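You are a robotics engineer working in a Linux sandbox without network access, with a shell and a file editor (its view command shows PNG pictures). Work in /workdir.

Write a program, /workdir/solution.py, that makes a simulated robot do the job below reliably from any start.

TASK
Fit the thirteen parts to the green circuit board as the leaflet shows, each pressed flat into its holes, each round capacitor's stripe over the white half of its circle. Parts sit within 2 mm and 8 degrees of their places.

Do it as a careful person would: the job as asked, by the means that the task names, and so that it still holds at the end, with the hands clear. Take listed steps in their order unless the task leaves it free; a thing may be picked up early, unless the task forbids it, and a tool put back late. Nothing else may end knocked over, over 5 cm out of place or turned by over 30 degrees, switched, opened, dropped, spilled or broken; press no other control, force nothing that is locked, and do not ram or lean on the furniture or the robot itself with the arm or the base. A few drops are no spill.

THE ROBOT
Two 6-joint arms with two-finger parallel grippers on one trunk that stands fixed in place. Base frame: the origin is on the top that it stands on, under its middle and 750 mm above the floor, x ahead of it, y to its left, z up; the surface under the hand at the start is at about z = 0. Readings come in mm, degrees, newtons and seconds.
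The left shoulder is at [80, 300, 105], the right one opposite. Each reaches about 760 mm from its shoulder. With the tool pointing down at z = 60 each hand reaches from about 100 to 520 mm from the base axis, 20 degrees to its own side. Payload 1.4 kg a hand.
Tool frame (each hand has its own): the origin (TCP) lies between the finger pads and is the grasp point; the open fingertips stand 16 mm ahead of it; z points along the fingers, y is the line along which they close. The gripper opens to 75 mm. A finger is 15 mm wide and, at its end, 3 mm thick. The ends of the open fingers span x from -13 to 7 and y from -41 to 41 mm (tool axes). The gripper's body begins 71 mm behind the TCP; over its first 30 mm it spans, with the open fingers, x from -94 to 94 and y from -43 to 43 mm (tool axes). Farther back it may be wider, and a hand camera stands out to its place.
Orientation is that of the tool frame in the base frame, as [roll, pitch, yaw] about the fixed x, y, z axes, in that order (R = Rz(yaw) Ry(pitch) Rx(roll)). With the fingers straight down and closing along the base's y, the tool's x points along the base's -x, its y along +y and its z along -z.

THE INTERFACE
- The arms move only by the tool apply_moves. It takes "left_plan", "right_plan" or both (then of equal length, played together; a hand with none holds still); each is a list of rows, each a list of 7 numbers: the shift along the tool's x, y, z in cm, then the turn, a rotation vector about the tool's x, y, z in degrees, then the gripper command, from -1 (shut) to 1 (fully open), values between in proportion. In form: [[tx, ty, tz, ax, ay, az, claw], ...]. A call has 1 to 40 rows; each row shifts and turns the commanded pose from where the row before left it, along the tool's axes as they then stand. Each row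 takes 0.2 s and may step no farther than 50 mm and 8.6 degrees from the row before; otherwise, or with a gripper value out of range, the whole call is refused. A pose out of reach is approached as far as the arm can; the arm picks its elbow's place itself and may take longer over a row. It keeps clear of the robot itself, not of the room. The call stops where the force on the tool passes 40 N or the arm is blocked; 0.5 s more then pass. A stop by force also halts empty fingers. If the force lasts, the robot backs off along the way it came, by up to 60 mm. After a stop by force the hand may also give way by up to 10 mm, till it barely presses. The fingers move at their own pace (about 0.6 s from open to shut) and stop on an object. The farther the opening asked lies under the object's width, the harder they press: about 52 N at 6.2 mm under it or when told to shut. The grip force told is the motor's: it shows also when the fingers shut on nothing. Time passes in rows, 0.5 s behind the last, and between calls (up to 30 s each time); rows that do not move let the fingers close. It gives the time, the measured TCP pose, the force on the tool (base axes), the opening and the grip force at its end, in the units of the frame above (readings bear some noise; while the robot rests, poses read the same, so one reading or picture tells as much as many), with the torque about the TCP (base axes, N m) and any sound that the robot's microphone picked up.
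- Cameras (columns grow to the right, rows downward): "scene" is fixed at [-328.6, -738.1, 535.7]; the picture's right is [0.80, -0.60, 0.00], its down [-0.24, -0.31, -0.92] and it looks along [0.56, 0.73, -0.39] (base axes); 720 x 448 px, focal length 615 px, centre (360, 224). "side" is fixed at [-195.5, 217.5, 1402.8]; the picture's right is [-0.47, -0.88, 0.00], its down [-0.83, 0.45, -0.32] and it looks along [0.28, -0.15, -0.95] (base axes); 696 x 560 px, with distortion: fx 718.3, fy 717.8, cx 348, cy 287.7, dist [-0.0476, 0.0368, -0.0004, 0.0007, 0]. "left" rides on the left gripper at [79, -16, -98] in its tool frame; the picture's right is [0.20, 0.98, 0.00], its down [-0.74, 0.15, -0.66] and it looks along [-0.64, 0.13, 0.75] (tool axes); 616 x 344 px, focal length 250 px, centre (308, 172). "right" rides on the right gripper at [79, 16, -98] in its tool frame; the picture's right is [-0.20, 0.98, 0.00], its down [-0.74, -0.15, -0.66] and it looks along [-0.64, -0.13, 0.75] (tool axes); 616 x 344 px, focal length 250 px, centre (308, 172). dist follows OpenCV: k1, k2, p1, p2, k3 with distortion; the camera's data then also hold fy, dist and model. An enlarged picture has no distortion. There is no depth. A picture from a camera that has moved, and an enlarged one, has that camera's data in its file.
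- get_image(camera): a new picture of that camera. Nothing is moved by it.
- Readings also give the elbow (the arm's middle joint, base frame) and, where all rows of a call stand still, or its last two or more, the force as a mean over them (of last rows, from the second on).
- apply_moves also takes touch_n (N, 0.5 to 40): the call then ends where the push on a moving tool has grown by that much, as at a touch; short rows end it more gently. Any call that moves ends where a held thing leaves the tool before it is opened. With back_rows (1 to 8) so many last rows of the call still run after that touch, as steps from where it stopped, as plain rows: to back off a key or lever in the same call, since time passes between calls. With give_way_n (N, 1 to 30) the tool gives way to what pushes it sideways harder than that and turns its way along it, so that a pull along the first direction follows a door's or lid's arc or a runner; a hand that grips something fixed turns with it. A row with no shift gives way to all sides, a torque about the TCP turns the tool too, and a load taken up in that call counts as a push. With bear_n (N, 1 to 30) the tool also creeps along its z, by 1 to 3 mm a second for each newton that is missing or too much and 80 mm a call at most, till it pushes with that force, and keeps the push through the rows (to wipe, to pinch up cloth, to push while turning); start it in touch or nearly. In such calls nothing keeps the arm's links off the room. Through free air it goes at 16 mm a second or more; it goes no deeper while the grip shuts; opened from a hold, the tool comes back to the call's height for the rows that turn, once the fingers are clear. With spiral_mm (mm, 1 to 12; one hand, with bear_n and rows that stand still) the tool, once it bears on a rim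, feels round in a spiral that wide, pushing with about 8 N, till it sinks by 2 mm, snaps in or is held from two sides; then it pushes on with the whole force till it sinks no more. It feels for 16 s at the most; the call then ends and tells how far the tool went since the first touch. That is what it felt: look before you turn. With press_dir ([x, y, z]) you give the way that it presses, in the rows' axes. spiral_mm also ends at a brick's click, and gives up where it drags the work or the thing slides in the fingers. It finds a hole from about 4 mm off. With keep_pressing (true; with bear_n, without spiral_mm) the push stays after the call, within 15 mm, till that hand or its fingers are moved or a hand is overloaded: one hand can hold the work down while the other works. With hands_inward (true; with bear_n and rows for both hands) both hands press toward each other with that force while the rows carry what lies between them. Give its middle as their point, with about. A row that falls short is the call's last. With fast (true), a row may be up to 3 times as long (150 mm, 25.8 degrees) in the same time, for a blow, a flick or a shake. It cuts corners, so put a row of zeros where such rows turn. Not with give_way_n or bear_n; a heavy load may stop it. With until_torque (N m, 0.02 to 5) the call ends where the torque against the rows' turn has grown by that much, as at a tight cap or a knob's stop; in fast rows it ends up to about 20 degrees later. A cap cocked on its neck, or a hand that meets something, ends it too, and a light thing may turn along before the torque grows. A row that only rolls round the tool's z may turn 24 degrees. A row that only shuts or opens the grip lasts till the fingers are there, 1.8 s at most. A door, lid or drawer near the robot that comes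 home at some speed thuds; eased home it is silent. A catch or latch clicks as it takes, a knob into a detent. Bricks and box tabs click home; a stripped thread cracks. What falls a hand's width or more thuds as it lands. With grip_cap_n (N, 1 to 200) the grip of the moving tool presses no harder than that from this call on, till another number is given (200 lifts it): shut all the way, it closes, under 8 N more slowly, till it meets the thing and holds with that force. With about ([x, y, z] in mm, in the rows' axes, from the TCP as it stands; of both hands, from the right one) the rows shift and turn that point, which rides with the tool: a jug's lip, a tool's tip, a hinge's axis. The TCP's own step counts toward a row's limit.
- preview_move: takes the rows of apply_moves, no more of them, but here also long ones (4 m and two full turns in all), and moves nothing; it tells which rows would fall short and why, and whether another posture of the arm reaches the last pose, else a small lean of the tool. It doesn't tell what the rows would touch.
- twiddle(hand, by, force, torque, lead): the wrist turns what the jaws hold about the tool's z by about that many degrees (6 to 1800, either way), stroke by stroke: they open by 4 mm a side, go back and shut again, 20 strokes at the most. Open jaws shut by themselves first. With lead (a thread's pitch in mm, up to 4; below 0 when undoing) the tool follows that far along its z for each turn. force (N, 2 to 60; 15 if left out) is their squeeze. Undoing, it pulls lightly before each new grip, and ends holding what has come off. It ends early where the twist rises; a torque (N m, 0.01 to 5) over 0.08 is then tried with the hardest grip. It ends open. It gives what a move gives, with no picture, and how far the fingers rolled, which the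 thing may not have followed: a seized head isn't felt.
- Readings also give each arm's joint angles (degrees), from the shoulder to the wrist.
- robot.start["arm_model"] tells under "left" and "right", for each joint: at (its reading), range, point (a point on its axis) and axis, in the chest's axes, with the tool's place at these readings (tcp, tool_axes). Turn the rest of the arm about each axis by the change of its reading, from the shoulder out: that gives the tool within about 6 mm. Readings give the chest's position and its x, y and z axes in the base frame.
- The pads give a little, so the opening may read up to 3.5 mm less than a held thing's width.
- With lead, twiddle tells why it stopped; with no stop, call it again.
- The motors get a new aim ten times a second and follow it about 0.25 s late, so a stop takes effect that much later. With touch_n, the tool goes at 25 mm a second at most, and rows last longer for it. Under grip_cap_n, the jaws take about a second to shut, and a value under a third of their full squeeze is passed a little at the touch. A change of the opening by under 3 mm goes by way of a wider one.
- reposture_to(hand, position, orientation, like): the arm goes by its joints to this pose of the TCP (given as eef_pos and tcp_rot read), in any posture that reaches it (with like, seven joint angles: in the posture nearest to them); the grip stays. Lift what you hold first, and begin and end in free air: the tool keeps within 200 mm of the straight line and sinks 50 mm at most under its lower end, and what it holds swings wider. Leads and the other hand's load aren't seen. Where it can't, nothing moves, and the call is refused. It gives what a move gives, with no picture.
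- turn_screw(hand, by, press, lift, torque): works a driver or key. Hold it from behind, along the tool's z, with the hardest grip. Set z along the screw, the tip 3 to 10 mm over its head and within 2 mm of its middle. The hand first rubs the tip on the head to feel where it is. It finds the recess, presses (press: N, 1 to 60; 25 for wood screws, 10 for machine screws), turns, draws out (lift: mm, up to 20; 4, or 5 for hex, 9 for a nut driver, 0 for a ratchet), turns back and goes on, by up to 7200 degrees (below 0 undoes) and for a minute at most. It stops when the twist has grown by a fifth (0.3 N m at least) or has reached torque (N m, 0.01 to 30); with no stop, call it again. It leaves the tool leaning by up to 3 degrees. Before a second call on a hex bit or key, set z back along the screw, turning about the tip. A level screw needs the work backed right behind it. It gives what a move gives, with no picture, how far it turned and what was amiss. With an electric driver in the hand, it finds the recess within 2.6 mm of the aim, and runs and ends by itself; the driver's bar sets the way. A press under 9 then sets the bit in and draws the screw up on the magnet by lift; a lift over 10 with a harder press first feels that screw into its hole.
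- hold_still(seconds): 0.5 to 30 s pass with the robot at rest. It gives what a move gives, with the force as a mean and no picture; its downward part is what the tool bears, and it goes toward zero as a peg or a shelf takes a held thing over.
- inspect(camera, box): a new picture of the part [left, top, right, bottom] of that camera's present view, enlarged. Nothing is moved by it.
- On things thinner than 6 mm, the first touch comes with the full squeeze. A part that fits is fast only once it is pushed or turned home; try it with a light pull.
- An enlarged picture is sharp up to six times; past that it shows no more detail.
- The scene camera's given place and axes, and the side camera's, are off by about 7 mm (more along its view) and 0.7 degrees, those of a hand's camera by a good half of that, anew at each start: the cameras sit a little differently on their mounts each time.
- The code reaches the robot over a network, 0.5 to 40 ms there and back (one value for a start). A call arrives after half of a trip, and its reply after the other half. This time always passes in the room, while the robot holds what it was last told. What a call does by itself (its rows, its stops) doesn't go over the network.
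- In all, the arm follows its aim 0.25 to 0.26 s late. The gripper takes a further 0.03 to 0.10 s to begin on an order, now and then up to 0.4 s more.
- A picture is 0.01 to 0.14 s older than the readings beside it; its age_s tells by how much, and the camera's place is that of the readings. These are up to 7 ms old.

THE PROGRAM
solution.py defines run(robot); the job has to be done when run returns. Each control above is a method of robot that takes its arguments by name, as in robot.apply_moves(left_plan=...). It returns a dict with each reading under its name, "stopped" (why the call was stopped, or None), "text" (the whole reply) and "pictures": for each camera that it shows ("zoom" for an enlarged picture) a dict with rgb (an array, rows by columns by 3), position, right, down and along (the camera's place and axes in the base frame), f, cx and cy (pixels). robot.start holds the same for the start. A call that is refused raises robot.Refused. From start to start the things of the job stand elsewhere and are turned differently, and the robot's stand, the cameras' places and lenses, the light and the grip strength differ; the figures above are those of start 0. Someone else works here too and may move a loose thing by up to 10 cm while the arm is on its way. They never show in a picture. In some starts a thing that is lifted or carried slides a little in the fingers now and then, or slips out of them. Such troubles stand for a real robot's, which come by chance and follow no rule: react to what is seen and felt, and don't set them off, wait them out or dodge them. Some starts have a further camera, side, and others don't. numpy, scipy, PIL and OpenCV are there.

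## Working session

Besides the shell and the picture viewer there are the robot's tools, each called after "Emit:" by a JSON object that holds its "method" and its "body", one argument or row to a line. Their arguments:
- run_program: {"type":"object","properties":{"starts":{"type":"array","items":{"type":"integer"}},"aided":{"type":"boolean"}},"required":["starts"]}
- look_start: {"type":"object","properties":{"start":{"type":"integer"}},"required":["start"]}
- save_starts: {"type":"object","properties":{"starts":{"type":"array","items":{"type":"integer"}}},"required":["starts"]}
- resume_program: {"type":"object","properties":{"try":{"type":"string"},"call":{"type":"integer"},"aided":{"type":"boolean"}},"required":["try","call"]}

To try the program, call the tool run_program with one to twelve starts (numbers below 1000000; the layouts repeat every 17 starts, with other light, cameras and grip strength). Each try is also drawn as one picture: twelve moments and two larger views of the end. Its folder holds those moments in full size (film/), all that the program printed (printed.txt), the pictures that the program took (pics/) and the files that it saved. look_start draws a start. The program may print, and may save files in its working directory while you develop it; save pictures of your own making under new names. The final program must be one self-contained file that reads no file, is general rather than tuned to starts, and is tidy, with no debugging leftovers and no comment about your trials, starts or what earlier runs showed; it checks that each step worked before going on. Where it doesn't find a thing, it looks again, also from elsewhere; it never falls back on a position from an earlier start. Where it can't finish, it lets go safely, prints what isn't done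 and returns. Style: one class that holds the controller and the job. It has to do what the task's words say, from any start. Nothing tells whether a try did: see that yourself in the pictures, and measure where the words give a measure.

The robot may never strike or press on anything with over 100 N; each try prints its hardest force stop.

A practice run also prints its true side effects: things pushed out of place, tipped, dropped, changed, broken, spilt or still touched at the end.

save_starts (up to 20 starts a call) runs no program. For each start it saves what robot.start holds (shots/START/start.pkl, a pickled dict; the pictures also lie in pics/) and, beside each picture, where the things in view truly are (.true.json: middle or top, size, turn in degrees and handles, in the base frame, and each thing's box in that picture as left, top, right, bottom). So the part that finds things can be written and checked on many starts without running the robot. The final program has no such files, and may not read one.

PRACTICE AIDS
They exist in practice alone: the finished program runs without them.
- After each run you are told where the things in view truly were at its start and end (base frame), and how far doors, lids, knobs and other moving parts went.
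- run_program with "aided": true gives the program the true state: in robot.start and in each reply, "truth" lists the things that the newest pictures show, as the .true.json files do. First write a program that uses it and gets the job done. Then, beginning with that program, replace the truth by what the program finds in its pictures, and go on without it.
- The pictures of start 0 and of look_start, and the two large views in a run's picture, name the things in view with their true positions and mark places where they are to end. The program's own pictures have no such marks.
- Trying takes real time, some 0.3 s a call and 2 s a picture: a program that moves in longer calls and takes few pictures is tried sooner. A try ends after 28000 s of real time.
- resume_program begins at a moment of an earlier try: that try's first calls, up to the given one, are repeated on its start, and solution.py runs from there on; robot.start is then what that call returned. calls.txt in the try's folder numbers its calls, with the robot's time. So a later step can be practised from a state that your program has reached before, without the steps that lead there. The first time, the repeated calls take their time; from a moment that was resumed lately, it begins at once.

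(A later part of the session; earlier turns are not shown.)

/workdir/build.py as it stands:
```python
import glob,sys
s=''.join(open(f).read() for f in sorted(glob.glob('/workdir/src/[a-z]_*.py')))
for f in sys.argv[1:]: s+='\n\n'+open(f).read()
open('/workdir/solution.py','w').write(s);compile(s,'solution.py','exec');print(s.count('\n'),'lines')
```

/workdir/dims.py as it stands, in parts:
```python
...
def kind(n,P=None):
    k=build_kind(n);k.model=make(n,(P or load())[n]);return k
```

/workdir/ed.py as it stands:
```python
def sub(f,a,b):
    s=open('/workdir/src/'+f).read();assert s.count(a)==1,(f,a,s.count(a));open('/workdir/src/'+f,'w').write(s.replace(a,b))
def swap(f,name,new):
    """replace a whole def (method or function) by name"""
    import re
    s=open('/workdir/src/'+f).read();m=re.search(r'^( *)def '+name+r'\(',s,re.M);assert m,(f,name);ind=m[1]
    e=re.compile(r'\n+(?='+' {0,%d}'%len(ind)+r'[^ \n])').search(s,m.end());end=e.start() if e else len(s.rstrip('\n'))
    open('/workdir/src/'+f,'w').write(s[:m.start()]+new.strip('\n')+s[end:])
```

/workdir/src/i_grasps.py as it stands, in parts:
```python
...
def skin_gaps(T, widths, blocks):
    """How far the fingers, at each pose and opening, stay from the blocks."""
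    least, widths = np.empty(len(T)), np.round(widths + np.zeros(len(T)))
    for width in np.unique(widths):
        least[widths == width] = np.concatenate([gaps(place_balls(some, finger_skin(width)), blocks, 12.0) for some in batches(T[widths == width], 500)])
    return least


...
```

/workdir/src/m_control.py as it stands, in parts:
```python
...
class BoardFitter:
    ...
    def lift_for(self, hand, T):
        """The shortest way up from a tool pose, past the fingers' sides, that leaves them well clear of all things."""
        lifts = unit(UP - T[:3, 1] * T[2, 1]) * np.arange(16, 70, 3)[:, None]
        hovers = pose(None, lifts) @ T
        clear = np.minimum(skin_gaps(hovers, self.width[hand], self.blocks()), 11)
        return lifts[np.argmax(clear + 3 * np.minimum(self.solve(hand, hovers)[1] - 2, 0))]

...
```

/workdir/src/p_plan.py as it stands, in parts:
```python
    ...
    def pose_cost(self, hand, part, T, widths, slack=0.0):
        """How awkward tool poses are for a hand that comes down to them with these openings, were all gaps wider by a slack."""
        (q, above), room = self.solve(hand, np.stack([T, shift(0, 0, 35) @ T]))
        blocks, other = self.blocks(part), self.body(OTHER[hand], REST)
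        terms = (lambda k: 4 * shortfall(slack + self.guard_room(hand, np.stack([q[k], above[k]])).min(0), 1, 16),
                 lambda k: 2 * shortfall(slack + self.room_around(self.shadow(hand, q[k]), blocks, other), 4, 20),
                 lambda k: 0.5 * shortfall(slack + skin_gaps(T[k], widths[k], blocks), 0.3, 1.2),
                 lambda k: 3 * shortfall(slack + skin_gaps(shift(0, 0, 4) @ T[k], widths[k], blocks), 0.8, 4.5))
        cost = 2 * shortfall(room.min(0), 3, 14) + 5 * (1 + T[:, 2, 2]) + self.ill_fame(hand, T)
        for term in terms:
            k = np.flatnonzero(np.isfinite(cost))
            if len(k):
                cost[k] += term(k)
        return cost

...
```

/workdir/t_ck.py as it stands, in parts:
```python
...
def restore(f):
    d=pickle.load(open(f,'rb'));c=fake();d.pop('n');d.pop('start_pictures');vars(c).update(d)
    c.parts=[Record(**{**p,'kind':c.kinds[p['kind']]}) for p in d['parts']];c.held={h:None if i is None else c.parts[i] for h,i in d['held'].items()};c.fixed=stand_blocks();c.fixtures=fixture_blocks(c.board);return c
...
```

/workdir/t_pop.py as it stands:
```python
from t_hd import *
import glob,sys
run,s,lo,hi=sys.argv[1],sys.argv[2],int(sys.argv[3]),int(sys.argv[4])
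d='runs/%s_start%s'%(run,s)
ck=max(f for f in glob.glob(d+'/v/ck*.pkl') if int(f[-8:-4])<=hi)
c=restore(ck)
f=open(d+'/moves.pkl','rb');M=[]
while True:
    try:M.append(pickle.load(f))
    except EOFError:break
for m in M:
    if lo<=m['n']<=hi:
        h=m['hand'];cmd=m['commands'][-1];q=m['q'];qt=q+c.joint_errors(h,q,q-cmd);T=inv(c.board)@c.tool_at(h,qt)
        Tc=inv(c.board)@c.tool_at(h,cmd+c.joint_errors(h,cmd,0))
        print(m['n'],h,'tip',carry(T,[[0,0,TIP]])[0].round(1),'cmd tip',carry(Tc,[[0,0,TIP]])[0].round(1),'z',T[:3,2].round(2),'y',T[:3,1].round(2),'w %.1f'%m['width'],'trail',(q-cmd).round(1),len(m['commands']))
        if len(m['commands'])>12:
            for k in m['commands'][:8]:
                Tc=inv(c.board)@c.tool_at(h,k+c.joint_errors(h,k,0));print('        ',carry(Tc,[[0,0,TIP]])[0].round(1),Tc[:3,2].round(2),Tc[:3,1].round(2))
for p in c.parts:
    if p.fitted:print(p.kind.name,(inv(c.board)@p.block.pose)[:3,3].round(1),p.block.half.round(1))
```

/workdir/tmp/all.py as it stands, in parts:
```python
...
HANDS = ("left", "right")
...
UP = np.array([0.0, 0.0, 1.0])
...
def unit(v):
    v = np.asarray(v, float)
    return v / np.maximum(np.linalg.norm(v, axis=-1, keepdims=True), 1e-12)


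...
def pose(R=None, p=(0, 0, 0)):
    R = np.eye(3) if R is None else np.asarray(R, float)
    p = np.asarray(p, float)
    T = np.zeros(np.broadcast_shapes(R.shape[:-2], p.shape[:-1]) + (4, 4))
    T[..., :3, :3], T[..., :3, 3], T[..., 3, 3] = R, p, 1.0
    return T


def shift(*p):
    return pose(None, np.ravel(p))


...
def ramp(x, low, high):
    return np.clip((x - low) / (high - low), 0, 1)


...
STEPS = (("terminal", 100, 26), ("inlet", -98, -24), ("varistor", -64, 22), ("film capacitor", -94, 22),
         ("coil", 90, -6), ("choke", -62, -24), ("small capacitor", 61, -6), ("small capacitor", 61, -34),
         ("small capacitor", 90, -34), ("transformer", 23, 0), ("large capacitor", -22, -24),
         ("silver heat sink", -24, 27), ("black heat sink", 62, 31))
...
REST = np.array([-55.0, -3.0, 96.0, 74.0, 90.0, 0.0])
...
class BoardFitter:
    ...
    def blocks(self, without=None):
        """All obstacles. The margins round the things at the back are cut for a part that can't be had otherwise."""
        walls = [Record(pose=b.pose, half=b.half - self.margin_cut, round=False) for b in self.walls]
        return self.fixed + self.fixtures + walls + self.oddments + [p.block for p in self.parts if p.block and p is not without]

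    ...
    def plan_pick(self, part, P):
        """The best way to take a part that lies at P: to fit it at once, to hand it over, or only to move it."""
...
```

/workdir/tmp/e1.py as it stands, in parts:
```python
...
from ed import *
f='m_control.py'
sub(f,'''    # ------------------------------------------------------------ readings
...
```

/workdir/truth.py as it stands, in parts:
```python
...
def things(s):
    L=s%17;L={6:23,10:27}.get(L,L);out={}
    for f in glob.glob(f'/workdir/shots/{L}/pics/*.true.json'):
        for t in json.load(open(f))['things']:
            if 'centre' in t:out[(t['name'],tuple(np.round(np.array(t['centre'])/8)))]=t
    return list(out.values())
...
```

```bash
cd /workdir && grep -v "?? call" runs/035_start204/log.txt | cut -c1-200 | head -42; export OMP_NUM_THREADS=1; python3 t_pop.py 035 204 384 392; python3 t_pop.py 035 204 412 420;  python3 t_pop.py 035 204 439 446 | grep right; ls runs/035_start204/film runs/035_start204/v | head -70 | tr '\n' ' '
```

```text
  trail call 70 left [ 0.64  0.05 -1.34  2.85 -1.1   2.  ] q [ 93.69 -37.23 159.46   2.1  157.92 -96.21]
[153 166s cpu 8] ========= terminal
[153 166s cpu 8] survey None
[207 234s cpu 10] scanned 16
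[213 240s cpu 16] examine [111.  11.   0.] nothing 2
[219 250s cpu 18] examine [180. -85.   0.] black heat sink [180. -85.   8.] up [ 0.    1.   -0.01] sup 0.66 col 0.90 score 491 lead 20.4
[225 257s cpu 19] examine [174.  50.   0.] large capacitor [175.  54.  17.] up [ 0. -0.  1.] sup 0.75 col 0.27 score 252 lead 81.8
[233 268s cpu 21] examine [351.  71.   0.] transformer [339.  73.  22.] up [ 0.   -0.3   0.95] sup 0.63 col 0.84 score 443 lead 84.8
[239 277s cpu 22] examine [369. -28.   0.] varistor [371. -25.   4.] up [-1. -0. -0.] sup 0.77 col 0.97 score 212 lead 40.1
[248 294s cpu 24] examine [ 375. -184.    0.] small capacitor [ 377. -185.    5.] up [-0.11 -0.99 -0.01] sup 0.67 col 0.50 score 140 lead 29.9
[254 300s cpu 25] examine [ 351. -220.    0.] coil [ 348. -215.    7.] up [ 0.02 -1.   -0.01] sup 0.62 col 0.79 score 121 lead 3.6
[260 306s cpu 27] examine [ 201. -139.    0.] terminal [ 203. -139.    8.] up [-0.44 -0.14  0.89] sup 0.67 col 0.73 score 144 lead 20.0
[269 319s cpu 28] examine [105.  92.   0.] inlet [104.  91.   8.] up [0.34 0.   0.94] sup 0.64 col 0.03 score 137 lead 12.3
[275 326s cpu 29] examine [ 99. 152.   0.] film capacitor [100. 154.   5.] up [ 1.    0.01 -0.  ] sup 0.78 col 1.00 score 262 lead 29.9
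[281 333s cpu 31] examine [333. 335.   0.] choke [333. 337.  13.] up [0. 0. 1.] sup 0.63 col 0.81 score 281 lead 305.7
[289 344s cpu 32] examine [ 312. -553.    0.] nothing 2
[296 351s cpu 34] examine [ 336. -556.    0.] nothing 2
[302 357s cpu 35] examine [ 423. -361.    0.] small capacitor [ 424. -360.    5.] up [-0.08 -1.    0.01] sup 0.61 col 0.56 score 127 lead 52.3
[308 363s cpu 36] examine [ 417. -292.    0.] small capacitor [ 414. -289.    5.] up [-0.05 -1.    0.  ] sup 0.62 col 0.55 score 129 lead 48.4
[316 371s cpu 38] examine [186.  98.   0.] nothing 2
[323 379s cpu 39] examine [186. 251.   0.] nothing 2
[331 388s cpu 41] examine [ 192. -397.    0.] nothing 2
[337 394s cpu 43] examine [ 366. -391.    0.] nothing 2
[344 403s cpu 45] examine [111.  11.   0.] silver heat sink [114.   8.   7.] up [0.02 1.   0.01] sup 0.54 col 0.20 score 190 lead 15.3
[350 413s cpu 47] examine [ 372. -544.    0.] nothing 2
[350 413s cpu 47] surveyed, lacking [] oddments 3
   plan right cost 5.1 at [ 203. -138.   10.] up [-0.44 -0.14  0.89] tip [0. 4. 5.] lean 27 open 19
[350 413s cpu 48] pick
     #354 fit [-0.32  0.22  0.68 -1.79 -0.76 -0.2 ] sup 0.61 col 0.53 len 122 swell -1.3
  trail call 356 right [ 1.01 -2.64 -3.36  3.87  1.58  2.04] q [ 65.85  18.48 111.25  79.32  95.98 -86.97]
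       land [  1.71   3.1  -19.51   1.35   1.02   1.  ] room 1 F [-2.1, 8.7, 19.2]
  TROUBLE Blocked the right fingers did not get to their place @ ['advance', 'take', 'take', 'pick', 'pick', 'dock', 'dock']
[359 434s cpu 48] survey [ 202.9  -138.69    8.95]
[378 463s cpu 49] scanned 5
[384 470s cpu 51] examine [174.  -7.   0.] black heat sink [165.   1.   6.] up [ 0.  1. -0.] sup 0.62 col 0.80 score 455 lead 10.0
[384 470s cpu 51] surveyed, lacking [] oddments 3
   plan right cost 7.7 at [ 203. -139.    9.] up [-0.47 -0.13  0.88] tip [0.  4.  7.1] lean 33 open 19
[384 470s cpu 51] pick
     #387 fit [-0.1  -0.06  0.41  0.1   0.29 -0.24] sup 0.62 col 0.49 len 128 swell -0.9
  trail call 389 right [ 0.87 -2.46 -2.76  3.57  2.63  1.66] q [ 71.81  19.93 113.43  77.96 104.4  -82.05]
       land [  7.72   2.39 -16.96   1.21   2.09   0.77] room -1 F [-3.5, 8.7, 15.0]
  TROUBLE Blocked the right fingers did not get to their place @ ['advance', 'take', 'take', 'pick', 'pick', 'dock', 'dock']
386 right tip [ 54.4 -70.4  16.5] cmd tip [ 62.7 -68.6  15.1] z [ 0.54  0.12 -0.83] y [ 0.8  -0.38  0.46] w 19.1 trail [ 0.2 -0.9 -0.8 -0.8 -1.   1. ] 17
         [ -61.4 -128.8   53.2] [-0.15  0.19 -0.97] [-0.27 -0.95 -0.15]
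         [ -49.4 -123.    47.4] [-0.1   0.19 -0.98] [-0.17 -0.97 -0.17]
         [ -37.8 -117.3   42.5] [-0.04  0.19 -0.98] [-0.06 -0.98 -0.19]
         [ -26.9 -111.6   38.3] [ 0.01  0.19 -0.98] [ 0.05 -0.98 -0.19]
         [ -16.4 -106.2   34.7] [ 0.07  0.18 -0.98] [ 0.16 -0.97 -0.17]
         [  -6.3 -101.    31.7] [ 0.12  0.18 -0.98] [ 0.27 -0.95 -0.14]
         [  3.3 -96.   29.2] [ 0.18  0.18 -0.97] [ 0.37 -0.92 -0.1 ]
         [ 12.3 -91.3  27. ] [ 0.23  0.17 -0.96] [ 0.46 -0.88 -0.05]
388 right tip [ 51.7 -69.7  16.5] cmd tip [ 50.3 -68.8  19.1] z [ 0.51  0.14 -0.85] y [ 0.8  -0.43  0.41] w 19.1 trail [-0.4  1.1 -0.7  0.8 -0.9 -1. ] 3
389 right tip [ 62.1 -73.5   3. ] cmd tip [ 69.6 -80.1 -22.7] z [ 0.53  0.12 -0.84] y [ 0.79 -0.43  0.44] w 18.9 trail [ 0.9 -2.5 -2.8  3.6  2.6  1.7] 8
390 right tip [ 54.3 -69.5  18.1] cmd tip [ 49.5 -68.7  27.3] z [ 0.52  0.14 -0.84] y [ 0.8  -0.44  0.42] w 19.1 trail [-0.7  1.2  0.8 -0.7 -0.9 -0.9] 4
391 right tip [ 56.4 -69.5  46. ] cmd tip [ 53.6 -67.4  56. ] z [ 0.52  0.14 -0.84] y [ 0.79 -0.44  0.41] w 19.1 trail [ 0.1  0.9  1.5 -1.4 -0.3  0.3] 6
414 right tip [ 53.7 -71.8  19.3] cmd tip [ 51.2 -76.4  18.8] z [ 0.51  0.04 -0.86] y [ 0.8  -0.38  0.46] w 18.6 trail [-0.4 -1.1  1.2 -0.9  0.9 -0.9] 8
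416 right tip [ 49.3 -70.7  17. ] cmd tip [ 51.2 -70.1  12.6] z [ 0.52  0.13 -0.85] y [ 0.79 -0.45  0.41] w 18.6 trail [-0.5 -0.7 -1.   1.  -1.1 -0.9] 4
417 right tip [ 59.8 -75.8   2.1] cmd tip [ 69.1 -80.8 -23. ] z [ 0.53  0.11 -0.84] y [ 0.79 -0.42  0.45] w 18.4 trail [ 1.1 -2.1 -3.2  3.8  2.3  1.6] 9
418 right tip [ 52.6 -70.5  19.5] cmd tip [ 48.4 -68.5  29.2] z [ 0.52  0.14 -0.84] y [ 0.79 -0.45  0.41] w 18.6 trail [-0.3  1.2  1.  -0.8 -0.9 -0.7] 4
420 right tip [ 53.6 -70.5  45.6] cmd tip [ 52.  -68.5  57.5] z [ 0.52  0.14 -0.84] y [ 0.79 -0.46  0.41] w 18.6 trail [ 0.2  1.1  1.6 -1.7 -0.2  0.4] 6
441 right tip [ 51.7 -72.4  16. ] cmd tip [ 59.  -74.4  14.4] z [ 0.43 -0.12 -0.9 ] y [ 0.8  -0.42  0.43] w 19.1 trail [-0.4 -0.6 -0.8 -0.8 -1.   1. ] 28
443 right tip [ 50.3 -73.1  17.5] cmd tip [ 50.6 -73.4  18.1] z [ 0.41 -0.13 -0.9 ] y [ 0.82 -0.38  0.43] w 19.1 trail [ 0.4  1.4 -0.9  0.7  0.6  0.9] 3
444 right tip [ 65.3 -79.2 -15.1] cmd tip [ 68.1 -79.1 -21.1] z [ 0.47 -0.1  -0.88] y [ 0.78 -0.41  0.46] w 19.1 trail [-0.2 -1.1 -0.7  0.9 -0.7 -0.9] 9
445 right tip [ 67.6 -80.5 -14.1] cmd tip [ 68.1 -79.1 -21.1] z [ 0.48 -0.1  -0.87] y [ 0.78 -0.42  0.47] w 10.8 trail [-0.1 -1.  -0.7  1.4 -0.7 -0.5] 2
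446 right tip [ 68.9 -81.3  16. ] cmd tip [ 66.4 -78.3  25.2] z [ 0.48 -0.1  -0.87] y [ 0.78 -0.41  0.48] w 10.8 trail [ 0.2  1.3  1.1 -1.  -0.2  0.2] 6
runs/035_start204/film: 00_0s.png 01_29s.png 02_54s.png 03_92s.png 04_122s.png 05_156s.png 06_201s.png 07_258s.png 08_327s.png 09_457s.png 10_568s.png 11_692s.png  runs/035_start204/v: 0354.pkl 0387.pkl 0415.pkl 0442.pkl 0447.pkl 0450.pkl 0452.pkl 0455.pkl 0456.pkl 0461.pkl 0462.pkl 0482.pkl 0487.pkl 0491.pkl 0493.pkl 0496.pkl 0497.pkl 0502.pkl 0503.pkl ck0153.pkl ck0350.pkl ck0359.pkl ck0384.pkl ck0391.pkl ck0412.pkl ck0420.pkl ck0439.pkl ck0447.pkl ck0468.pkl ck0477.pkl ck0487.pkl ck0509.pkl ck0518.pkl ck0526.pkl ex0213.pkl ex0219.pkl ex0225.pkl ex0233.pkl ex0239.pkl ex0248.pkl ex0254.pkl ex0260.pkl ex0269.pkl ex0275.pkl ex0281.pkl ex0289.pkl ex0296.pkl ex0302.pkl ex0308.pkl ex0316.pkl ex0323.pkl ex0331.pkl ex0337.pkl ex0344.pkl ex0350.pkl 
```

```bash
cd /workdir && cat src/i_grasps.py && cat > t_wy.py <<'EOF'
from t_hd import *
c=restore('runs/035_start204/v/ck0350.pkl')
for h in HANDS:put(c,h,REST)
for p in c.parts:
    p.slot=next(shift(u,v,0) for n,u,v in STEPS if n==p.kind.name);t=time.time();r=c.plan_pick(p,p.pose);dt=time.time()-t
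    T=p.pose@r.grasp;up=unit(UP-T[:3,1]*T[2,1])
    print(p.kind.name,r.hand,'%.1f'%r.cost,'%.1fs'%dt,'up',up,skin_gaps(pose(None,up*np.arange(0,40,4)[:,None])@T,r.opening,c.blocks(p)).round(1))
EOF
export OMP_NUM_THREADS=1; python3 t_wy.py
```

```text
# ---------------------------------------------------------------- grasps, as tool poses in a part's frame

TIP = FINGER[0, 0]
TIP_MIDDLE = FINGER[0, 1:3].mean()


def grasp_width(kind, G):
    return np.full(G.shape[:-2], kind.size[0]) if kind.round else kind.size[np.argmax(np.abs(G[..., :3, 1]), -1)]


def grasps(kind, P, lean):
    """The grasps of a part at the pose P in which the tool leans by so many degrees at most."""
    up = P[2, :3]
    azimuths = np.degrees(np.arctan2(up[1], up[0])) + np.arange(0, 360, 15) if kind.round else np.arange(0, 360, 90)
    R = (axis_rot(2, azimuths - 90)[:, None] @ TOOL_DOWN @ axis_rot(1, np.arange(-180, 180, 10))).reshape(-1, 3, 3)
    R = R[(R[:, :, 2] @ up < -np.cos(np.radians(lean))) & (np.abs(R[:, :, 1] @ up) < (0.3 if kind.round else 0.55))]
    k, side, depth = (a.ravel() for a in np.meshgrid(np.arange(len(R)), np.arange(-14, 15, 2.0), (5.5, 7, 8.5, 10, 11.5, 13, 16, 20)))
    near = ((kind.body - kind.centre) @ R)[..., 2].min(1)
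    G = pose(R[k], kind.centre + np.einsum("nij,nj->ni", R[k], np.c_[side - TIP_MIDDLE, 0 * side, near[k] + depth - TIP]))
    return G[(np.abs(G[:, 2, 2]) < 0.7) | (np.abs(side) <= 4 + depth * np.abs(G[:, 2, 0]))]


def pad_cover(kind, G):
    """The area (mm2) by which a finger's pad lies on the part, and how far that area's middle is off the part's axis."""
    steps = (np.arange(12) + 0.5) / 12
    across = unit(np.cross(G[:, :3, 1], UP))
    breadth = np.full(len(G), 5.0) if kind.round else np.abs(across) @ kind.size
    a, z = (m.ravel() for m in np.meshgrid(steps - 0.5, steps * kind.size[2]))
    spots = (across * breadth[:, None])[:, None] * a[:, None] + UP * z[:, None]
    x, _, z = np.moveaxis((spots - G[:, None, :3, 3]) @ G[:, :3, :3], -1, 0)
    inside = np.minimum.reduce([TIP - z, z + 8, FINGER[0, 2] - x, (x - np.interp(-z, -FINGER[:, 0], FINGER[:, 1])) * 0.7])
    under = ramp(inside, -0.5, 2.0)
    return under.mean(1) * breadth * kind.size[2] * (2 if kind.round else 1), under @ a * breadth / np.maximum(under.sum(1), 1e-6)


def shortfall(value, least, good):
    """A cost that is 0 from a good value on, 1 at the least value and endless below it."""
    return np.where(value < least, np.inf, ramp(value, good, least) ** 2)


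def hold_cost(kind, G):
    """How poorly grasps hold a part."""
    area, off = np.concatenate([pad_cover(kind, some) for some in batches(G, 500)], axis=1)
    volume = kind.size.prod()
    return 3 * shortfall(area, max(16, volume / 700), 12 * volume ** (1 / 3) - 90) + (off / (1.5 if kind.round else 7)) ** 2


def squared(kind, grip):
    """A part's pose in the tool frame once the pads have centred it and laid themselves flat on it."""
    R = grip[:3, :3]
    normal = unit(R[:, :2] @ R[1, :2]) if kind.round else R[:, np.argmax(np.abs(R[1]))]
    centre = carry(grip, [kind.centre])[0]
    R = rot(np.degrees(np.arcsin(np.cross(normal * np.sign(normal[1]), (0, 1, 0))))) @ R
    return pose(R, centre * (1, 0, 1) - R @ kind.centre)


def part_block(kind, T, pins=0.0):
    """A block over a part's body, and over so much of its pins."""
    half = kind.size / 2
    return block(T, half[0], half[1], (-pins, kind.size[2]), kind.round)


def skin_gaps(T, widths, blocks):
    """How far the fingers, at each pose and opening, stay from the blocks."""
    least, widths = np.empty(len(T)), np.round(widths + np.zeros(len(T)))
    for width in np.unique(widths):
        least[widths == width] = np.concatenate([gaps(place_balls(some, finger_skin(width)), blocks, 12.0) for some in batches(T[widths == width], 500)])
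    return least


def hand_gaps(one, one_width, two, two_width, D):
    """The gap between two grippers' fingers and that between their bodies, with the second at poses D in the first's frame."""
    least = []
    for width, other, T in ((one_width, two_width, D), (two_width, one_width, inv(D))):
        pack, skin = finger_screen(round(float(width))), finger_skin(round(float(other)))
        points = carry(T, skin[skin[:, 2] > -25, :3]).reshape(-1, 3).T.astype(np.float32)
        heights = [(planes[:, :3] @ points + planes[:, 3:]).max(0) for planes in np.split(pack.planes, pack.first[1:])]
        least.append(np.min(heights, axis=0).reshape(len(D), -1).min(1))
    rear = [finger_balls(width)[finger_balls(width)[:, 2] < -30] for width in (one_width, two_width)]
    bodies = ball_gaps(np.r_[hand_balls(one), rear[0]], place_balls(D, np.r_[hand_balls(two), rear[1]]))
    return np.minimum(*least), bodies


def roomiest(widths, room):
    """The widest of some openings that leaves the fingers enough room, or else the most."""
    return float(widths[np.argmax(np.minimum(room, 5.5) + 0.01 * widths)])


def varied(G, cost, count):
    """The cheapest grasps that differ from each other by more than a small shift along the fingers."""
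    order, chosen = np.argsort(cost)[:np.isfinite(cost).sum()], []
    while len(order) and len(chosen) < count:
        chosen.append(order[0])
        apart = carry(inv(G[order[0]]), G[order, :3, 3]) / (1.0, 1.0, 4.0)
        order = order[(np.linalg.norm(apart, axis=1) > 1.5) | (angle_between(G[order], G[order[0]]) > 12)]
    return np.array(chosen, int)


def unrolled(kind, P, former):
    """The turn about its own axis that takes a round part's frame from P back to its former roll."""
    return turn(0, 0, rotvec(inv(P) @ former)[2] * kind.round)


def seating(kind, seat, P, eye, unsure):
    """How a held part that is pushed against its seat stands there; its distance from the eye is unsure by so much."""
    E = inv(seat) @ P
    ray = unit(E[:3, 3] - (inv(seat) @ eye)[:3, 3])
    moved = carry(E, kind.tips) - kind.tips + np.linspace(-unsure, unsure, 41)[:, None, None] * ray
    stray, height = np.linalg.norm(moved[..., :2].mean(1), axis=-1), moved[..., 2].mean(1)
    deep = ((stray < 0.9) & (height < 2.0)).any() or ((height < 2.2).all() and stray.min() < 2.2)
    return Record(entered=deep or ((stray < 0.9) & (height < 3.6)).any(), deep=deep)


def sits_well(found):
    """Whether a part that has this pose against its seat is flat on the board and straight in its place."""
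    turned = rotvec(found)
    return np.hypot(*found[:2, 3]) < 1.5 and found[2, 3] < 1.2 and np.hypot(*turned[:2]) < 4.5 and abs(turned[2]) < 5.5
black heat sink left 2.1 0.9s up [ 0. -0.  1.] [ 2.3  5.9  6.5  7.   7.6  8.   9.1 11.6 12.  12. ]
large capacitor left 0.1 2.3s up [ 0. -0.  1.] [12. 12. 12. 12. 12. 12. 12. 12. 12. 12.]
transformer left 0.6 0.3s up [ 0. -0.  1.] [11.6 12.  12.  12.  12.  12.  12.  12.  12.  12. ]
varistor right 3.8 1.2s up [ 0. -0.  1.] [ 1.2  5.2  9.2 11.5 12.  12.  12.  12.  12.  12. ]
small capacitor right 4.1 1.7s up [0. 0. 1.] [ 1.4  3.8  6.   8.3 10.9 12.  12.  12.  12.  12. ]
coil right 8.6 2.8s up [0.17 0.19 0.97] [ 1.2  2.6  6.2  9.9 12.  12.  12.  12.  12.  12. ]
terminal right 5.1 0.4s up [0.21 0.39 0.9 ] [ 0.8  0.7  0.4  0.1  0.  -0.1  2.3  5.6  9.  12. ]
inlet left 0.3 0.5s up [-0.06  0.33  0.94] [ 2.2  6.   9.7 12.  12.  12.  12.  12.  12.  12. ]Traceback (most recent call last):
  File "/workdir/t_wy.py", line 6, in <module>
    T=p.pose@r.grasp;up=unit(UP-T[:3,1]*T[2,1])
             ^^^^^^^
AttributeError: 'NoneType' object has no attribute 'grasp'
```

```bash
cd /workdir && python3 - <<'EOF'
from ed import *
sub('i_grasps.py','''def hand_gaps(''','''def way_up(T):
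    """The direction in which the fingers can rise from tool poses, past the sides of what lies between them."""
    return unit(UP - T[..., :3, 1] * T[..., 2, 1, None])


def hand_gaps(''')
sub('m_control.py','''        lifts = unit(UP - T[:3, 1] * T[2, 1]) * np.arange(16, 70, 3)[:, None]''','''        lifts = way_up(T) * np.arange(16, 70, 3)[:, None]''')
sub('m_control.py','''The shortest way up from a tool pose, past the fingers' sides, that leaves them well clear of all things.''','''The shortest way up from a tool pose that leaves the fingers well clear of all things.''')
sub('p_plan.py','''widths[k], blocks), 0.8, 4.5))''','''widths[k], blocks), 0.8, 4.5),
                 lambda k: 8 * ramp(slack + skin_gaps(pose(None, 15 * way_up(T[k])) @ T[k], widths[k], blocks), 3.0, -0.5))''')
EOF
python3 build.py x_dev.py; sed -i 's/    T=p.pose@r.grasp;/    if not r:print(p.kind.name,None);continue\n    T=p.pose@r.grasp;/' t_wy.py; export OMP_NUM_THREADS=1; python3 t_wy.py; python3 t_hd2.py 0 1 2 3 4 5 6 7 8 9 2>&1 | cut -c1-150
```

```text
3092 lines
black heat sink left 2.1 1.0s up [ 0. -0.  1.] [ 2.3  5.9  6.5  7.   7.6  8.   9.1 11.6 12.  12. ]
large capacitor left 0.1 2.8s up [ 0. -0.  1.] [12. 12. 12. 12. 12. 12. 12. 12. 12. 12.]
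transformer left 0.6 0.4s up [ 0. -0.  1.] [11.6 12.  12.  12.  12.  12.  12.  12.  12.  12. ]
varistor right 3.8 1.3s up [ 0. -0.  1.] [ 1.2  5.2  9.2 11.5 12.  12.  12.  12.  12.  12. ]
small capacitor right 4.1 1.9s up [0. 0. 1.] [ 1.4  3.8  6.   8.3 10.9 12.  12.  12.  12.  12. ]
coil right 8.6 2.9s up [0.17 0.19 0.97] [ 1.2  2.6  6.2  9.9 12.  12.  12.  12.  12.  12. ]
terminal right 10.6 0.6s up [0.21 0.39 0.9 ] [ 0.4  2.3  2.5  1.7  1.   4.   7.  10.2 12.  12. ]
inlet left 0.3 0.6s up [-0.06  0.33  0.94] [ 2.2  6.   9.7 12.  12.  12.  12.  12.  12.  12. ]
film capacitor None
choke left 0.0 0.5s up [ 0. -0.  1.] [10.9 12.  12.  12.  12.  12.  12.  12.  12.  12. ]
small capacitor right 2.5 0.7s up [0. 0. 1.] [ 1.3  5.3  9.3 12.  12.  12.  12.  12.  12.  12. ]
small capacitor right 3.4 0.7s up [0. 0. 1.] [ 2.3  6.3 10.3 12.  12.  12.  12.  12.  12.  12. ]
silver heat sink right 3.3 1.0s up [ 0.02 -0.    1.  ] [ 1.4  5.4  9.4 12.  12.  12.  12.  12.  12.  12. ]
== ('029', 81, 'silver', (156, 262))
   drag at [156. 262.   9.] (pick None) left -3.3 [-10. -17.   0.] lever 13 tool z [-0.41 -0.26 -0.87] 5s
   pick at [146. 245.   7.] left 14.2 lean 20 1s
== ('029', 82, 'varistor', (437, 59))
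   drag at [437.  59.   4.] (pick None) right -12.4 [-38. -14.   0.] lever -0 tool z [ 0.3   0.35 -0.89] 3s
   pick at [399.  45.   4.] right 6.5 lean 10 1s
== ('029', 83, 'terminal', (502, -223))
   drag at [ 502. -223.    4.] (pick None) right -18.1 [-88. -16.   0.] lever -0 tool z [ 0.11  0.28 -0.95] 3s
   pick at [ 414. -239.    6.] right 7.4 lean 30 1s
== ('029', 83, 'inlet', (383, 378))
   drag at [383. 378.   7.] (pick None) left -13.7 [-30.  52.   0.] lever -1 tool z [ 0.33  0.29 -0.9 ] 2s
   pick at [352. 429.   8.] left 4.9 lean 20 1s
== ('029', 84, 'film', (294, 767))
   drag at [294. 767.  11.] (pick None) left -14.4 [-35.  20.   0.] lever -0 tool z [ 0.08  0.22 -0.97] 3s
   pick at [260. 787.   5.] left 17.3 lean 20 0s
== ('029', 176, 'film', (29, 69))
   drag at [29. 69.  5.] (pick None) left -10.4 [-30.  52.   0.] lever 0 tool z [-0.58 -0.09 -0.81] 5s
   pick at [ -1. 121.   5.] left 10.9 lean 20 1s
== ('029', 176, 'small', (111, -229))
   drag at [ 111. -229.    7.] (pick None) right -18.1 [-16.  89.   0.] lever 0 tool z [-0.21 -0.31 -0.93] 6s
   pick at [  95. -140.    6.] right 3.8 lean 20 4s
== ('029', 177, 'varistor', (37, 163))
   drag at [ 37. 163.   4.] (pick None) left -10.7 [  7. -39.   0.] lever 0 tool z [ 0.58 -0.23 -0.78] 5s
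   pick at [ 43. 124.   4.] right 3.0 lean 0 2s
== ('029', 177, 'terminal', (7, -160))
   pick at [   4. -163.    5.] left 8.6 lean 20 1s
== 81 film
   drag at [415. 211.   5.] (pick None) left -5.8 [-26. -15.   0.] lever 7 tool z [ 0.63 -0.04 -0.78] 3s
   pick at [389. 196.   5.] left 7.3 lean 30 1s
```

```bash
cd /workdir && cat src/c_parts.py src/d_fit.py
```

```text
# ---------------------------------------------------------------- the parts and the fingers

# For each kind: the size of its body, its pins, the paint that marks it out, and whether it is round.
# A part's origin is the middle of its underside; fitted, its axes are the board's.
KINDS = {"terminal": ((12, 16, 15), ((-2, -3.8), (-2, 3.8)), "green", False),
         "inlet": ((16, 24, 15), ((5, -4.3), (5, 4.3)), "dark", False),
         "varistor": ((8, 18, 20), ((0, -3.8), (0, 3.8)), "blue", False),
         "film capacitor": ((10, 26, 19), ((0, -11), (0, 11)), "yellow", False),
         "coil": ((13.2, 13.2, 22), ((-3, 0), (3, 0)), "copper", True),
         "choke": ((24, 18, 23.5), ((-6.5, -5), (6.5, -5), (-6.5, 5), (6.5, 5)), "copper", False),
         "small capacitor": ((12.6, 12.6, 25), ((-2.5, 0), (2.5, 0)), "green", True),
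         "transformer": ((36, 38, 30), ((-8, 15), (8, 15), (-13, -15), (13, -15)), "yellow", False),
         "large capacitor": ((25, 25, 32), ((-5, 0), (5, 0)), "dark", True),
         "silver heat sink": ((36, 14, 32), ((-14, 1), (14, 1), (0, -4.6)), "metal", False),
         "black heat sink": ((36, 14, 32), ((-14, 1), (14, 1), (0, -4.6)), "dark", False)}
STRIPE = 36.0


def capacitor_model(radius, height, disc, sleeve, stripe, legs):
    """A can with a crimped rim and a bright lid, its stripe toward -x."""
    can = [(radius - 0.55, 2.75), (radius, 3.6), (radius, height - 0.75), (radius - 0.75, height)]
    rim = [(radius - 0.75, 0.0), (radius, 0.75), (radius, 2.0), (radius - 0.55, 2.75)]
    pieces = [piece(lathe(can), sleeve), piece(lathe(rim), sleeve, crease=0.0),
              piece(lathe([(disc, height - 1), (disc, height + 0.15)]), "light", 1.2, 1.2, False)]
    marks = []
    for out in axis_rot(2, [180 - STRIPE, 180 + STRIPE])[:, :, 0]:
        side, lid = out * (radius + 0.1), UP * (height + 0.1)
        marks += [mark(side + 3.8 * UP, side + (height - 0.8) * UP, out), mark(lid + disc * out, lid + (radius - 0.8) * out, UP)]
    model = build_model(pieces + legs, marks)
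    x, y, z = model.spots[:, :3].T
    out = np.hypot(x, y)
    model.spots[(x < -out * np.cos(np.radians(STRIPE))) & (out > disc) & (z > 0.2), 7] = PAINTS.index(stripe)
    return model


def part_model(name):
    """What a kind of part looks like."""
    legs, paint = pins(*KINDS[name][1]), KINDS[name][2]
    if name == "small capacitor":
        return capacitor_model(6.4, 25.2, 4.0, paint, "cream", legs)
    if name == "large capacitor":
        return capacitor_model(12.5, 32.1, 7.8, paint, "light", legs)
    if name == "film capacitor":
        pieces = [piece(bevelled(5.02, 13.05, (0, 19.35), 0.8), paint)]
    elif name == "varistor":
        pieces = [piece(bevelled(4.02, 9.04, (0, 20.35), 0.8), paint)]
    elif name == "terminal":
        pieces = [piece(bevelled(6.04, 8.05, (0, 15.3), 0.8), paint)]
        for y in (-3.83, 3.83):
            pieces += [piece(lathe([(2.5, 14.5), (2.5, 15.6)], (-2, y, 0), sides=12), "metal", 1.2, 1.2, False),
                       piece(corners((5, 6.15), (y - 2.2, y + 2.2), (2.5, 8.1)), "dark", 1.2, 1.2, False)]
    elif name == "inlet":
        pieces = [piece(bevelled((-1, 8.03), 12.05, (0, 15.2), 0.5), paint),
                  piece(bevelled((-8.03, -1), 12.05, (0, 15.2), 0.25), paint),
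                  piece(corners((-8.1, -7), 10.1, (3.0, 13.0)), paint, 0.7, 0.7, False)]
        pieces += [piece(corners((3, 8.25), (y - 1.45, y + 1.45), (0, 15.4)), "metal", 1.2, 0.3, False) for y in (-4.3, 4.3)]
    elif name == "choke":
        pieces = [piece(bevelled(12.03, 9.03, (0, 3.2), 0.3), "dark"), piece(bevelled(12.1, 2.5, (20.5, 23.55), 0.3), "dark")]
        pieces += [piece(corners((x - 0.5, x + 0.5), 9, (3.2, 20.4)), "dark", 0.7, 0.2) for x in (-8.8, 0, 8.8)]
        pieces += [piece(lathe([(8.1, x - 3.9), (8.1, x + 3.9)], (0, 0, 11.8), 0, 24), paint) for x in (-4.4, 4.4)]
        pieces += [piece(corners((x - 1.2, x + 1.2), 2.5, (3.2, 20.5)), "dark", 0.7, 0.3) for x in (-10.7, 10.7)]
    elif name == "transformer":
        pieces = [piece(bevelled(17, 19, (0, 4.8), 0.4), "dark"), piece(bevelled(18, 13, (4.8, 30.1), 1.2), paint),
                  piece(np.r_[corners(11.1, 12.4, (7, 26.8)), corners(6.5, 17.6, (10, 24))], paint, 0.4, 0.0),
                  piece(lathe([(2.8, 29), (2.8, 30.3)], (-12, -9.25, 0), sides=16), "red", 3.0, 3.0, False)]
    elif name == "coil":
        pieces = [piece(lathe([(6.15, 0), (6.55, 0.4), (6.55, 2.7)]), "dark"),
                  piece(lathe([(6.5, 2.7), (6.5, 18.7)]), paint, crease=0.1),
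                  piece(lathe([(4.1, 18.7), (4.1, 21.35), (3.6, 21.85)], sides=24), "dark")]
    else:
        pieces = [piece(bevelled(18, (-2.2, 0.6), (0, 32.15), 0.2), paint), piece(bevelled(7.8, (-6.9, -2.2), (4, 24.2), 0.3), "dark"),
                  piece(lathe([(2.6, -7.9), (2.6, -6.9)], (0, 0, 19.4), 1, 16), "metal", hides=False)]
        pieces += [piece(corners((x - 0.6, x + 0.6), (0.6, 6.85), (0, 32.15)), paint, 0.5, 0.15) for x in np.linspace(-17.4, 17.4, 7)]
        pieces += [piece(corners((x - 0.5, x + 0.5), (-4.9, -4.3), (0, 4)), "metal", 0.4, 0.0, False) for x in (-5.4, 0, 5.4)]
    return build_model(pieces + legs)


def resting_poses(cloud, weight_at):
    """The poses in which a convex body stays put on a level floor."""
    hull = ConvexHull(cloud)
    poses = []
    for plane in np.unique(hull.equations.round(4), axis=0):
        face = cloud[np.abs(cloud @ plane[:3] + plane[3]) < 0.02]
        axis = np.cross(plane[:3], -UP)
        tilt = np.degrees(np.arccos(np.clip(-plane[2], -1, 1)))
        T = pose(rot(tilt * (unit(axis) if np.linalg.norm(axis) > 1e-6 else np.array([1.0, 0, 0]))), [0, 0, -plane[3]])
        outline = cv2.convexHull(carry(T, face)[:, :2].astype(np.float32))
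        if cv2.pointPolygonTest(outline, tuple(carry(T, [weight_at])[0, :2]), True) > 0.3:
            poses.append(T)
    return np.array(poses)


def build_kind(name):
    size, places, paint, is_round = KINDS[name]
    size = np.array(size, float)
    centre = np.array([0, 0, size[2] / 2])
    flips = [(0, 0, 0), (180, 0, 0)] + ([] if is_round else [(0, 180, 0), (0, 0, 180)])
    twins = twist([(0, 0, 0) + f for f in flips])
    if is_round:
        twins = (twins[:, None] @ pose(axis_rot(2, np.arange(0, 360, 10.0)))).reshape(-1, 4, 4)
        body = lathe([(size[0] / 2, 0), (size[0] / 2, size[2])], sides=12)
    else:
        body = corners(size[0] / 2, size[1] / 2, (0, size[2]))
        for axis in range(3):
            if abs(size[axis - 1] - size[axis - 2]) < 2.5:
                twins = np.concatenate([twins, twins @ turn(90 * np.eye(3)[axis])])
    tips = np.array([(x, y, -PIN_LENGTH) for x, y in places])
    rests = resting_poses(np.r_[body, tips], centre)
    if name == "large capacitor":
        rests = np.concatenate([rests, [shift(0, 0, PIN_LENGTH)] * 4])
    low, high = np.r_[-size[:2] / 2, -PIN_LENGTH], size * (0.5, 0.5, 1)
    cells = np.ceil((high - low) / 14).astype(int)
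    middles = low + (np.indices(cells).reshape(3, -1).T + 0.5) * (high - low) / cells
    balls = np.c_[middles, np.full(len(middles), 0.42 * np.linalg.norm((high - low) / cells))]
    either_way = name in ("film capacitor", "varistor", "coil", "choke")
    model = part_model(name)
    legs = Record(edges=np.concatenate([mark(tip * (1, 1, 0.1), tip * (1, 1, 0.95), -UP) for tip in tips]), middle=np.zeros(3),
                  line_width=1.0, swell=1e-3, body=model.body, layers=())
    return Record(name=name, size=size, centre=centre, paint=paint, round=is_round, striped=is_round and not either_way,
                  body=body, tips=tips, balls=balls, model=model, legs=legs, twins=shift(centre) @ twins @ shift(-centre),
                  rests=np.concatenate([rests, [np.eye(4)]]), symmetries=pose(axis_rot(2, [0.0, 180.0][:1 + either_way])))


# Cuts through a finger from its tip back: z, least and most x, and y of its inner and outer face beyond half the opening.
FINGER = np.array([(16.0, -4.6, 7.0, 0.0, 1.8), (0.2, -19.0, 7.3, 0.05, 4.4), (-13.0, -29.4, 7.4, 0.7, 6.6),
                   (-31.0, -47.8, 7.6, 1.8, 14.0), (-44.0, -69.0, 7.8, 2.6, 20.0), (-53.0, -94.0, 8.0, 3.2, 24.0),
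                   (-70.0, -94.0, 8.0, 4.0, 24.0)])
OPEN = 75.0


def finger_points(width, side, cuts):
    return np.array([(x, side * (width / 2 + y), z) for z, *spans in FINGER[cuts] for x in spans[:2] for y in spans[2:]])


@lru_cache(maxsize=None)
def finger_screen(width):
    """The fingers and the gripper's body as convex bodies in the tool frame."""
    bodies = [finger_points(width, side, cuts) for side in (-1, 1) for cuts in ([0, 1, 2], [2, 3], [3, 4, 5, 6])]
    return bundle([faces_of(b) for b in bodies + [corners((-94, 7), 43, (-95, -62))]])


# ---------------------------------------------------------------- fitting a model to pictures

def project(view, points):
    """Pixels and depths of points."""
    local = (points - view.camera[:3, 3]) @ view.camera[:3, :3]
    depth = np.maximum(local[..., 2], 1e-3)
    return local[..., :2] / depth[..., None] * view.f + view.centre, depth


def sample(image, pixels):
    pixels = pixels.astype(np.float32)
    return cv2.remap(image, pixels[..., 0], pixels[..., 1], cv2.INTER_LINEAR, borderMode=cv2.BORDER_REPLICATE)


def in_picture(view, pixels, border=2):
    return ((pixels >= border) & (pixels <= np.array(view.rgb.shape[1::-1]) - 1 - border)).all(-1)


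def tones(view):
    """The picture as brightness and two colour differences, evened out for its exposure."""
    if view.tones is None:
        root = np.sqrt(view.rgb.astype(np.float32) + 8)
        mix = np.array([[0.3, 0.5, 0.2], [1.0, -1.0, 0.0], [0.5, 0.5, -1.0]], np.float32)
        view.tones = cv2.GaussianBlur(cv2.transform(root / np.median(root[::8, ::8]), mix), (0, 0), 0.9)
    return view.tones


def seen_edges(model, eye):
    """Points, directions and weights of the edges that show from an eye, in the model's frame."""
    e = model.edges
    ray = eye - e[:, :3]
    one, two = (ray * e[:, 6:9]).sum(1) > 0, (ray * e[:, 9:12]).sum(1) > 0
    weight = np.where(one != two, e[:, 12], e[:, 13] * one)
    k = np.flatnonzero(weight)
    k = k[~hidden(model.body, e[k, :3], eye, -0.05)]
    return e[k, :3], e[k, 3:6], weight[k] * np.linalg.norm(np.cross(e[k, 3:6], unit(ray[k])), axis=1)


def seen_spots(model, eye):
    """Points, seen areas and paints of the face spots that show from an eye."""
    s = model.spots
    facing = (unit(eye - s[:, :3]) * s[:, 3:6]).sum(1)
    k = np.flatnonzero(facing > 0.15)
    k = k[~hidden(model.body, s[k, :3], eye, -0.05)]
    return s[k, :3], s[k, 6] * facing[k], s[k, 7].astype(int)


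def unscreened(view, points, grow=0.6):
    """Which points neither the balls nor the convex bodies that a view knows of hide from it."""
    eye = view.camera[:3, 3]
    balls = view.balls[:, :3] - eye
    along = np.clip(unit(points - eye) @ balls.T, 0, np.linalg.norm(points - eye, axis=1)[:, None])
    clear = ((balls ** 2).sum(1) - along ** 2 > view.balls[:, 3] ** 2).all(1)
    for frame, pack in view.screens:
        back = inv(frame)
        clear[clear] = ~hidden(pack, carry(back, points[clear]), carry(back, [eye])[0], grow)
    return clear


def screened(view, screens):
    """A view with some more bodies that hide things in it."""
    return Record(**{**vars(view), "tones": tones(view), "screens": view.screens + list(screens)})


def trace_edges(model, T, view, slide, reach, thin=1):
    """Look across each of the model's edges, up to reach mm to each side, for steps or white lines in the picture."""
    points, along, weight = (a[::thin] for a in seen_edges(model, carry(inv(T), [view.camera[:3, 3]])[0]))
    points, along = carry(T, points) + view.camera[:3, :2] @ slide, along @ T[:3, :3].T
    pixels, depth = project(view, points)
    keep = in_picture(view, pixels, 4) & unscreened(view, points)
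    if keep.sum() < 6:
        return None
    points, along, weight, pixels, depth = (a[keep] for a in (points, along, weight * thin, pixels, depth))
    across = unit(np.cross(along, points - view.camera[:3, 3]))
    scale = (view.f / depth)[:, None]
    normal = unit(across @ view.camera[:3, :2])
    gain = np.linalg.norm(across @ view.camera[:3, :2], axis=1)
    step = max(reach / 16, 0.7 / scale.mean())
    offsets = step * np.arange(-np.ceil(reach / step) - 2, np.ceil(reach / step) + 3)
    line = pixels[:, None] + (normal * scale)[:, None] * offsets[:, None]
    glaring = sample(view.rgb, pixels[:, None] + (normal * scale)[:, None] * [[-1.0], [1.0]]).min((1, 2)) > GLARE
    weight = weight * np.where(glaring, 0.3, 1.0)
    side = (normal[:, ::-1] * [1, -1] * scale * 0.35)[:, None]
    rows = [sample(tones(view), line + k * side) for k in (-1, 0, 1)]
    mean = (rows[0] + rows[1] + rows[2]) / 3
    if model.line_width:
        lag = max(1, round(max(model.line_width, 2 / scale.mean()) / step))
        light = np.pad(mean[..., 0] + mean[..., 1], ((0, 0), (lag - 1, lag - 1)), "edge")
        one, two = light[:, lag:-lag] - light[:, :-2 * lag], light[:, lag:-lag] - light[:, 2 * lag:]
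        slope = np.maximum(np.minimum(one + two, 5 * np.minimum(one, two)), 0) / 6
    else:
        rise = ((mean[:, 2:] - mean[:, :-2]) ** 2).sum(-1)
        stray = ((rows[2] - rows[0])[:, 1:-1] ** 2).sum(-1) * (step / 0.35) ** 2
        slope = np.sqrt(np.maximum(rise - stray, 0)) / min(1.0, 2 * step * scale.mean() / 3)
    before, peak, after = slope[:, :-2], slope[:, 1:-1], slope[:, 2:]
    strength = np.where((peak > before) & (peak >= after), peak ** 2 / (peak ** 2 + EDGE_STEP ** 2), 0)
    best = np.argsort(-strength, axis=1)[:, :6]
    before, peak, after, strength = (np.take_along_axis(a, best, 1) for a in (before, peak, after, strength))
    offset = offsets[2:-2][best] + step * np.clip((before - after) / (2 * (before + after - 2 * peak) - 1e-9), -0.5, 0.5)
    return Record(points=points, across=across / gain[:, None], weight=weight, offset=offset, strength=strength, pixels=pixels)


EDGE_STEP, GLARE = 0.035, 232
FINE = ((0.9, 0.3, 0.15), (0.7, 0.15, 0.11))
WIDE = ((3.2, 1.6, 0.9), (2.2, 0.9, 0.5), (1.4, 0.5, 0.3))


def doubts(R, shifts, turns):
    """The covariance of a pose that may shift along and turn about the axes R by these spreads."""
    R = np.kron(np.eye(2), R[:3, :3])
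    return R @ np.diag(np.r_[shifts, turns] ** 2.0) @ R.T


def belief(T, covariance):
    return T, np.linalg.inv(covariance)


def refine(model, T, views, stages, prior=None, slides=None):
    """Pull a model's pose onto the edges in the views.

    Each stage is (reach, first spread, last spread) in mm. The prior is a pose with an information matrix for
    shifts of the model's middle and turns about it. Each view may slide sideways by its own doubt, and the model
    may swell by some percent, as its seen size tells little about its distance.
    """
    slides = np.zeros((len(views), 2)) if slides is None else slides.copy()
    x = np.zeros(7 + slides.size)
    hold = np.repeat([1 / v.doubt ** 2 for v in views], 2)
    for reach, first, last in stages:
        centre = carry(T, [model.middle])[0]
        rows, traces = [], []
        for (k, view), layer in product(enumerate(views), (model, *model.layers)):
            trace = trace_edges(layer, T, view, slides[k], reach, 2 if reach > 1.5 else 1)
            if trace:
                J = np.zeros((len(trace.points), len(x)))
                J[:, :3], J[:, 3:6] = trace.across, np.radians(np.cross(trace.points - centre, trace.across))
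                J[:, 6 + 2 * k:8 + 2 * k] = trace.across @ view.camera[:3, :2]
                J[:, -1] = (trace.across * (trace.points - centre)).sum(1) / 100
                rows.append(J)
                traces.append(trace)
        if not traces:
            return None
        J = np.concatenate(rows)
        weight, offset, strength = (np.concatenate([getattr(t, n) for t in traces]) for n in ("weight", "offset", "strength"))
        base, pull = np.diag(np.r_[[1e-3] * 3, [3e-4] * 3, hold, model.swell ** -2]), np.r_[np.zeros(6), -hold * slides.ravel(), 0]
        if prior:
            wanted = np.r_[carry(prior[0], [model.middle])[0] - centre, rotvec(prior[0] @ inv(T))]
            base[:6, :6] += prior[1]
            pull[:6] = prior[1] @ wanted
        x[:-1] = 0
        for spread in np.geomspace(first, last, 4):
            match = strength * np.exp(-0.5 * ((offset - (J @ x)[:, None]) / spread) ** 2)
            match *= (weight / (match.sum(1) + 0.3) / (4 * spread ** 2))[:, None]
            information = base + (J.T * match.sum(1)) @ J
            x = np.linalg.solve(information, pull + J.T @ (match * offset).sum(1))
        T = shift(centre + x[:3]) @ turn(x[3:6]) @ shift(-centre) @ T
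        slides += x[6:-1].reshape(-1, 2)
    support = (strength * np.exp(-0.5 * ((offset - (J @ x)[:, None]) / max(last, 0.16)) ** 2)).max(1)
    return Record(pose=T, slides=slides, swell=x[-1], support=support @ weight / weight.sum(), length=weight.sum(),
                  evidence=(support - 0.36) @ weight, spread=np.linalg.inv(information)[:6, :6])
```

```bash
cd /workdir && python3 build.py && cp -r src src_bak_run036 && grep -n "open(\|pickle\|json\|import " solution.py | head -20; echo '{"troubles":16,"step_limit":1200,"limit":4500}' > opt.json
```

```text
2920 lines
1:import re
2:from contextlib import suppress
3:from functools import lru_cache
4:from itertools import product
5:from types import SimpleNamespace as Record
7:import cv2
8:import numpy as np
9:from scipy.spatial import ConvexHull
10:from scipy.spatial.transform import Rotation
```

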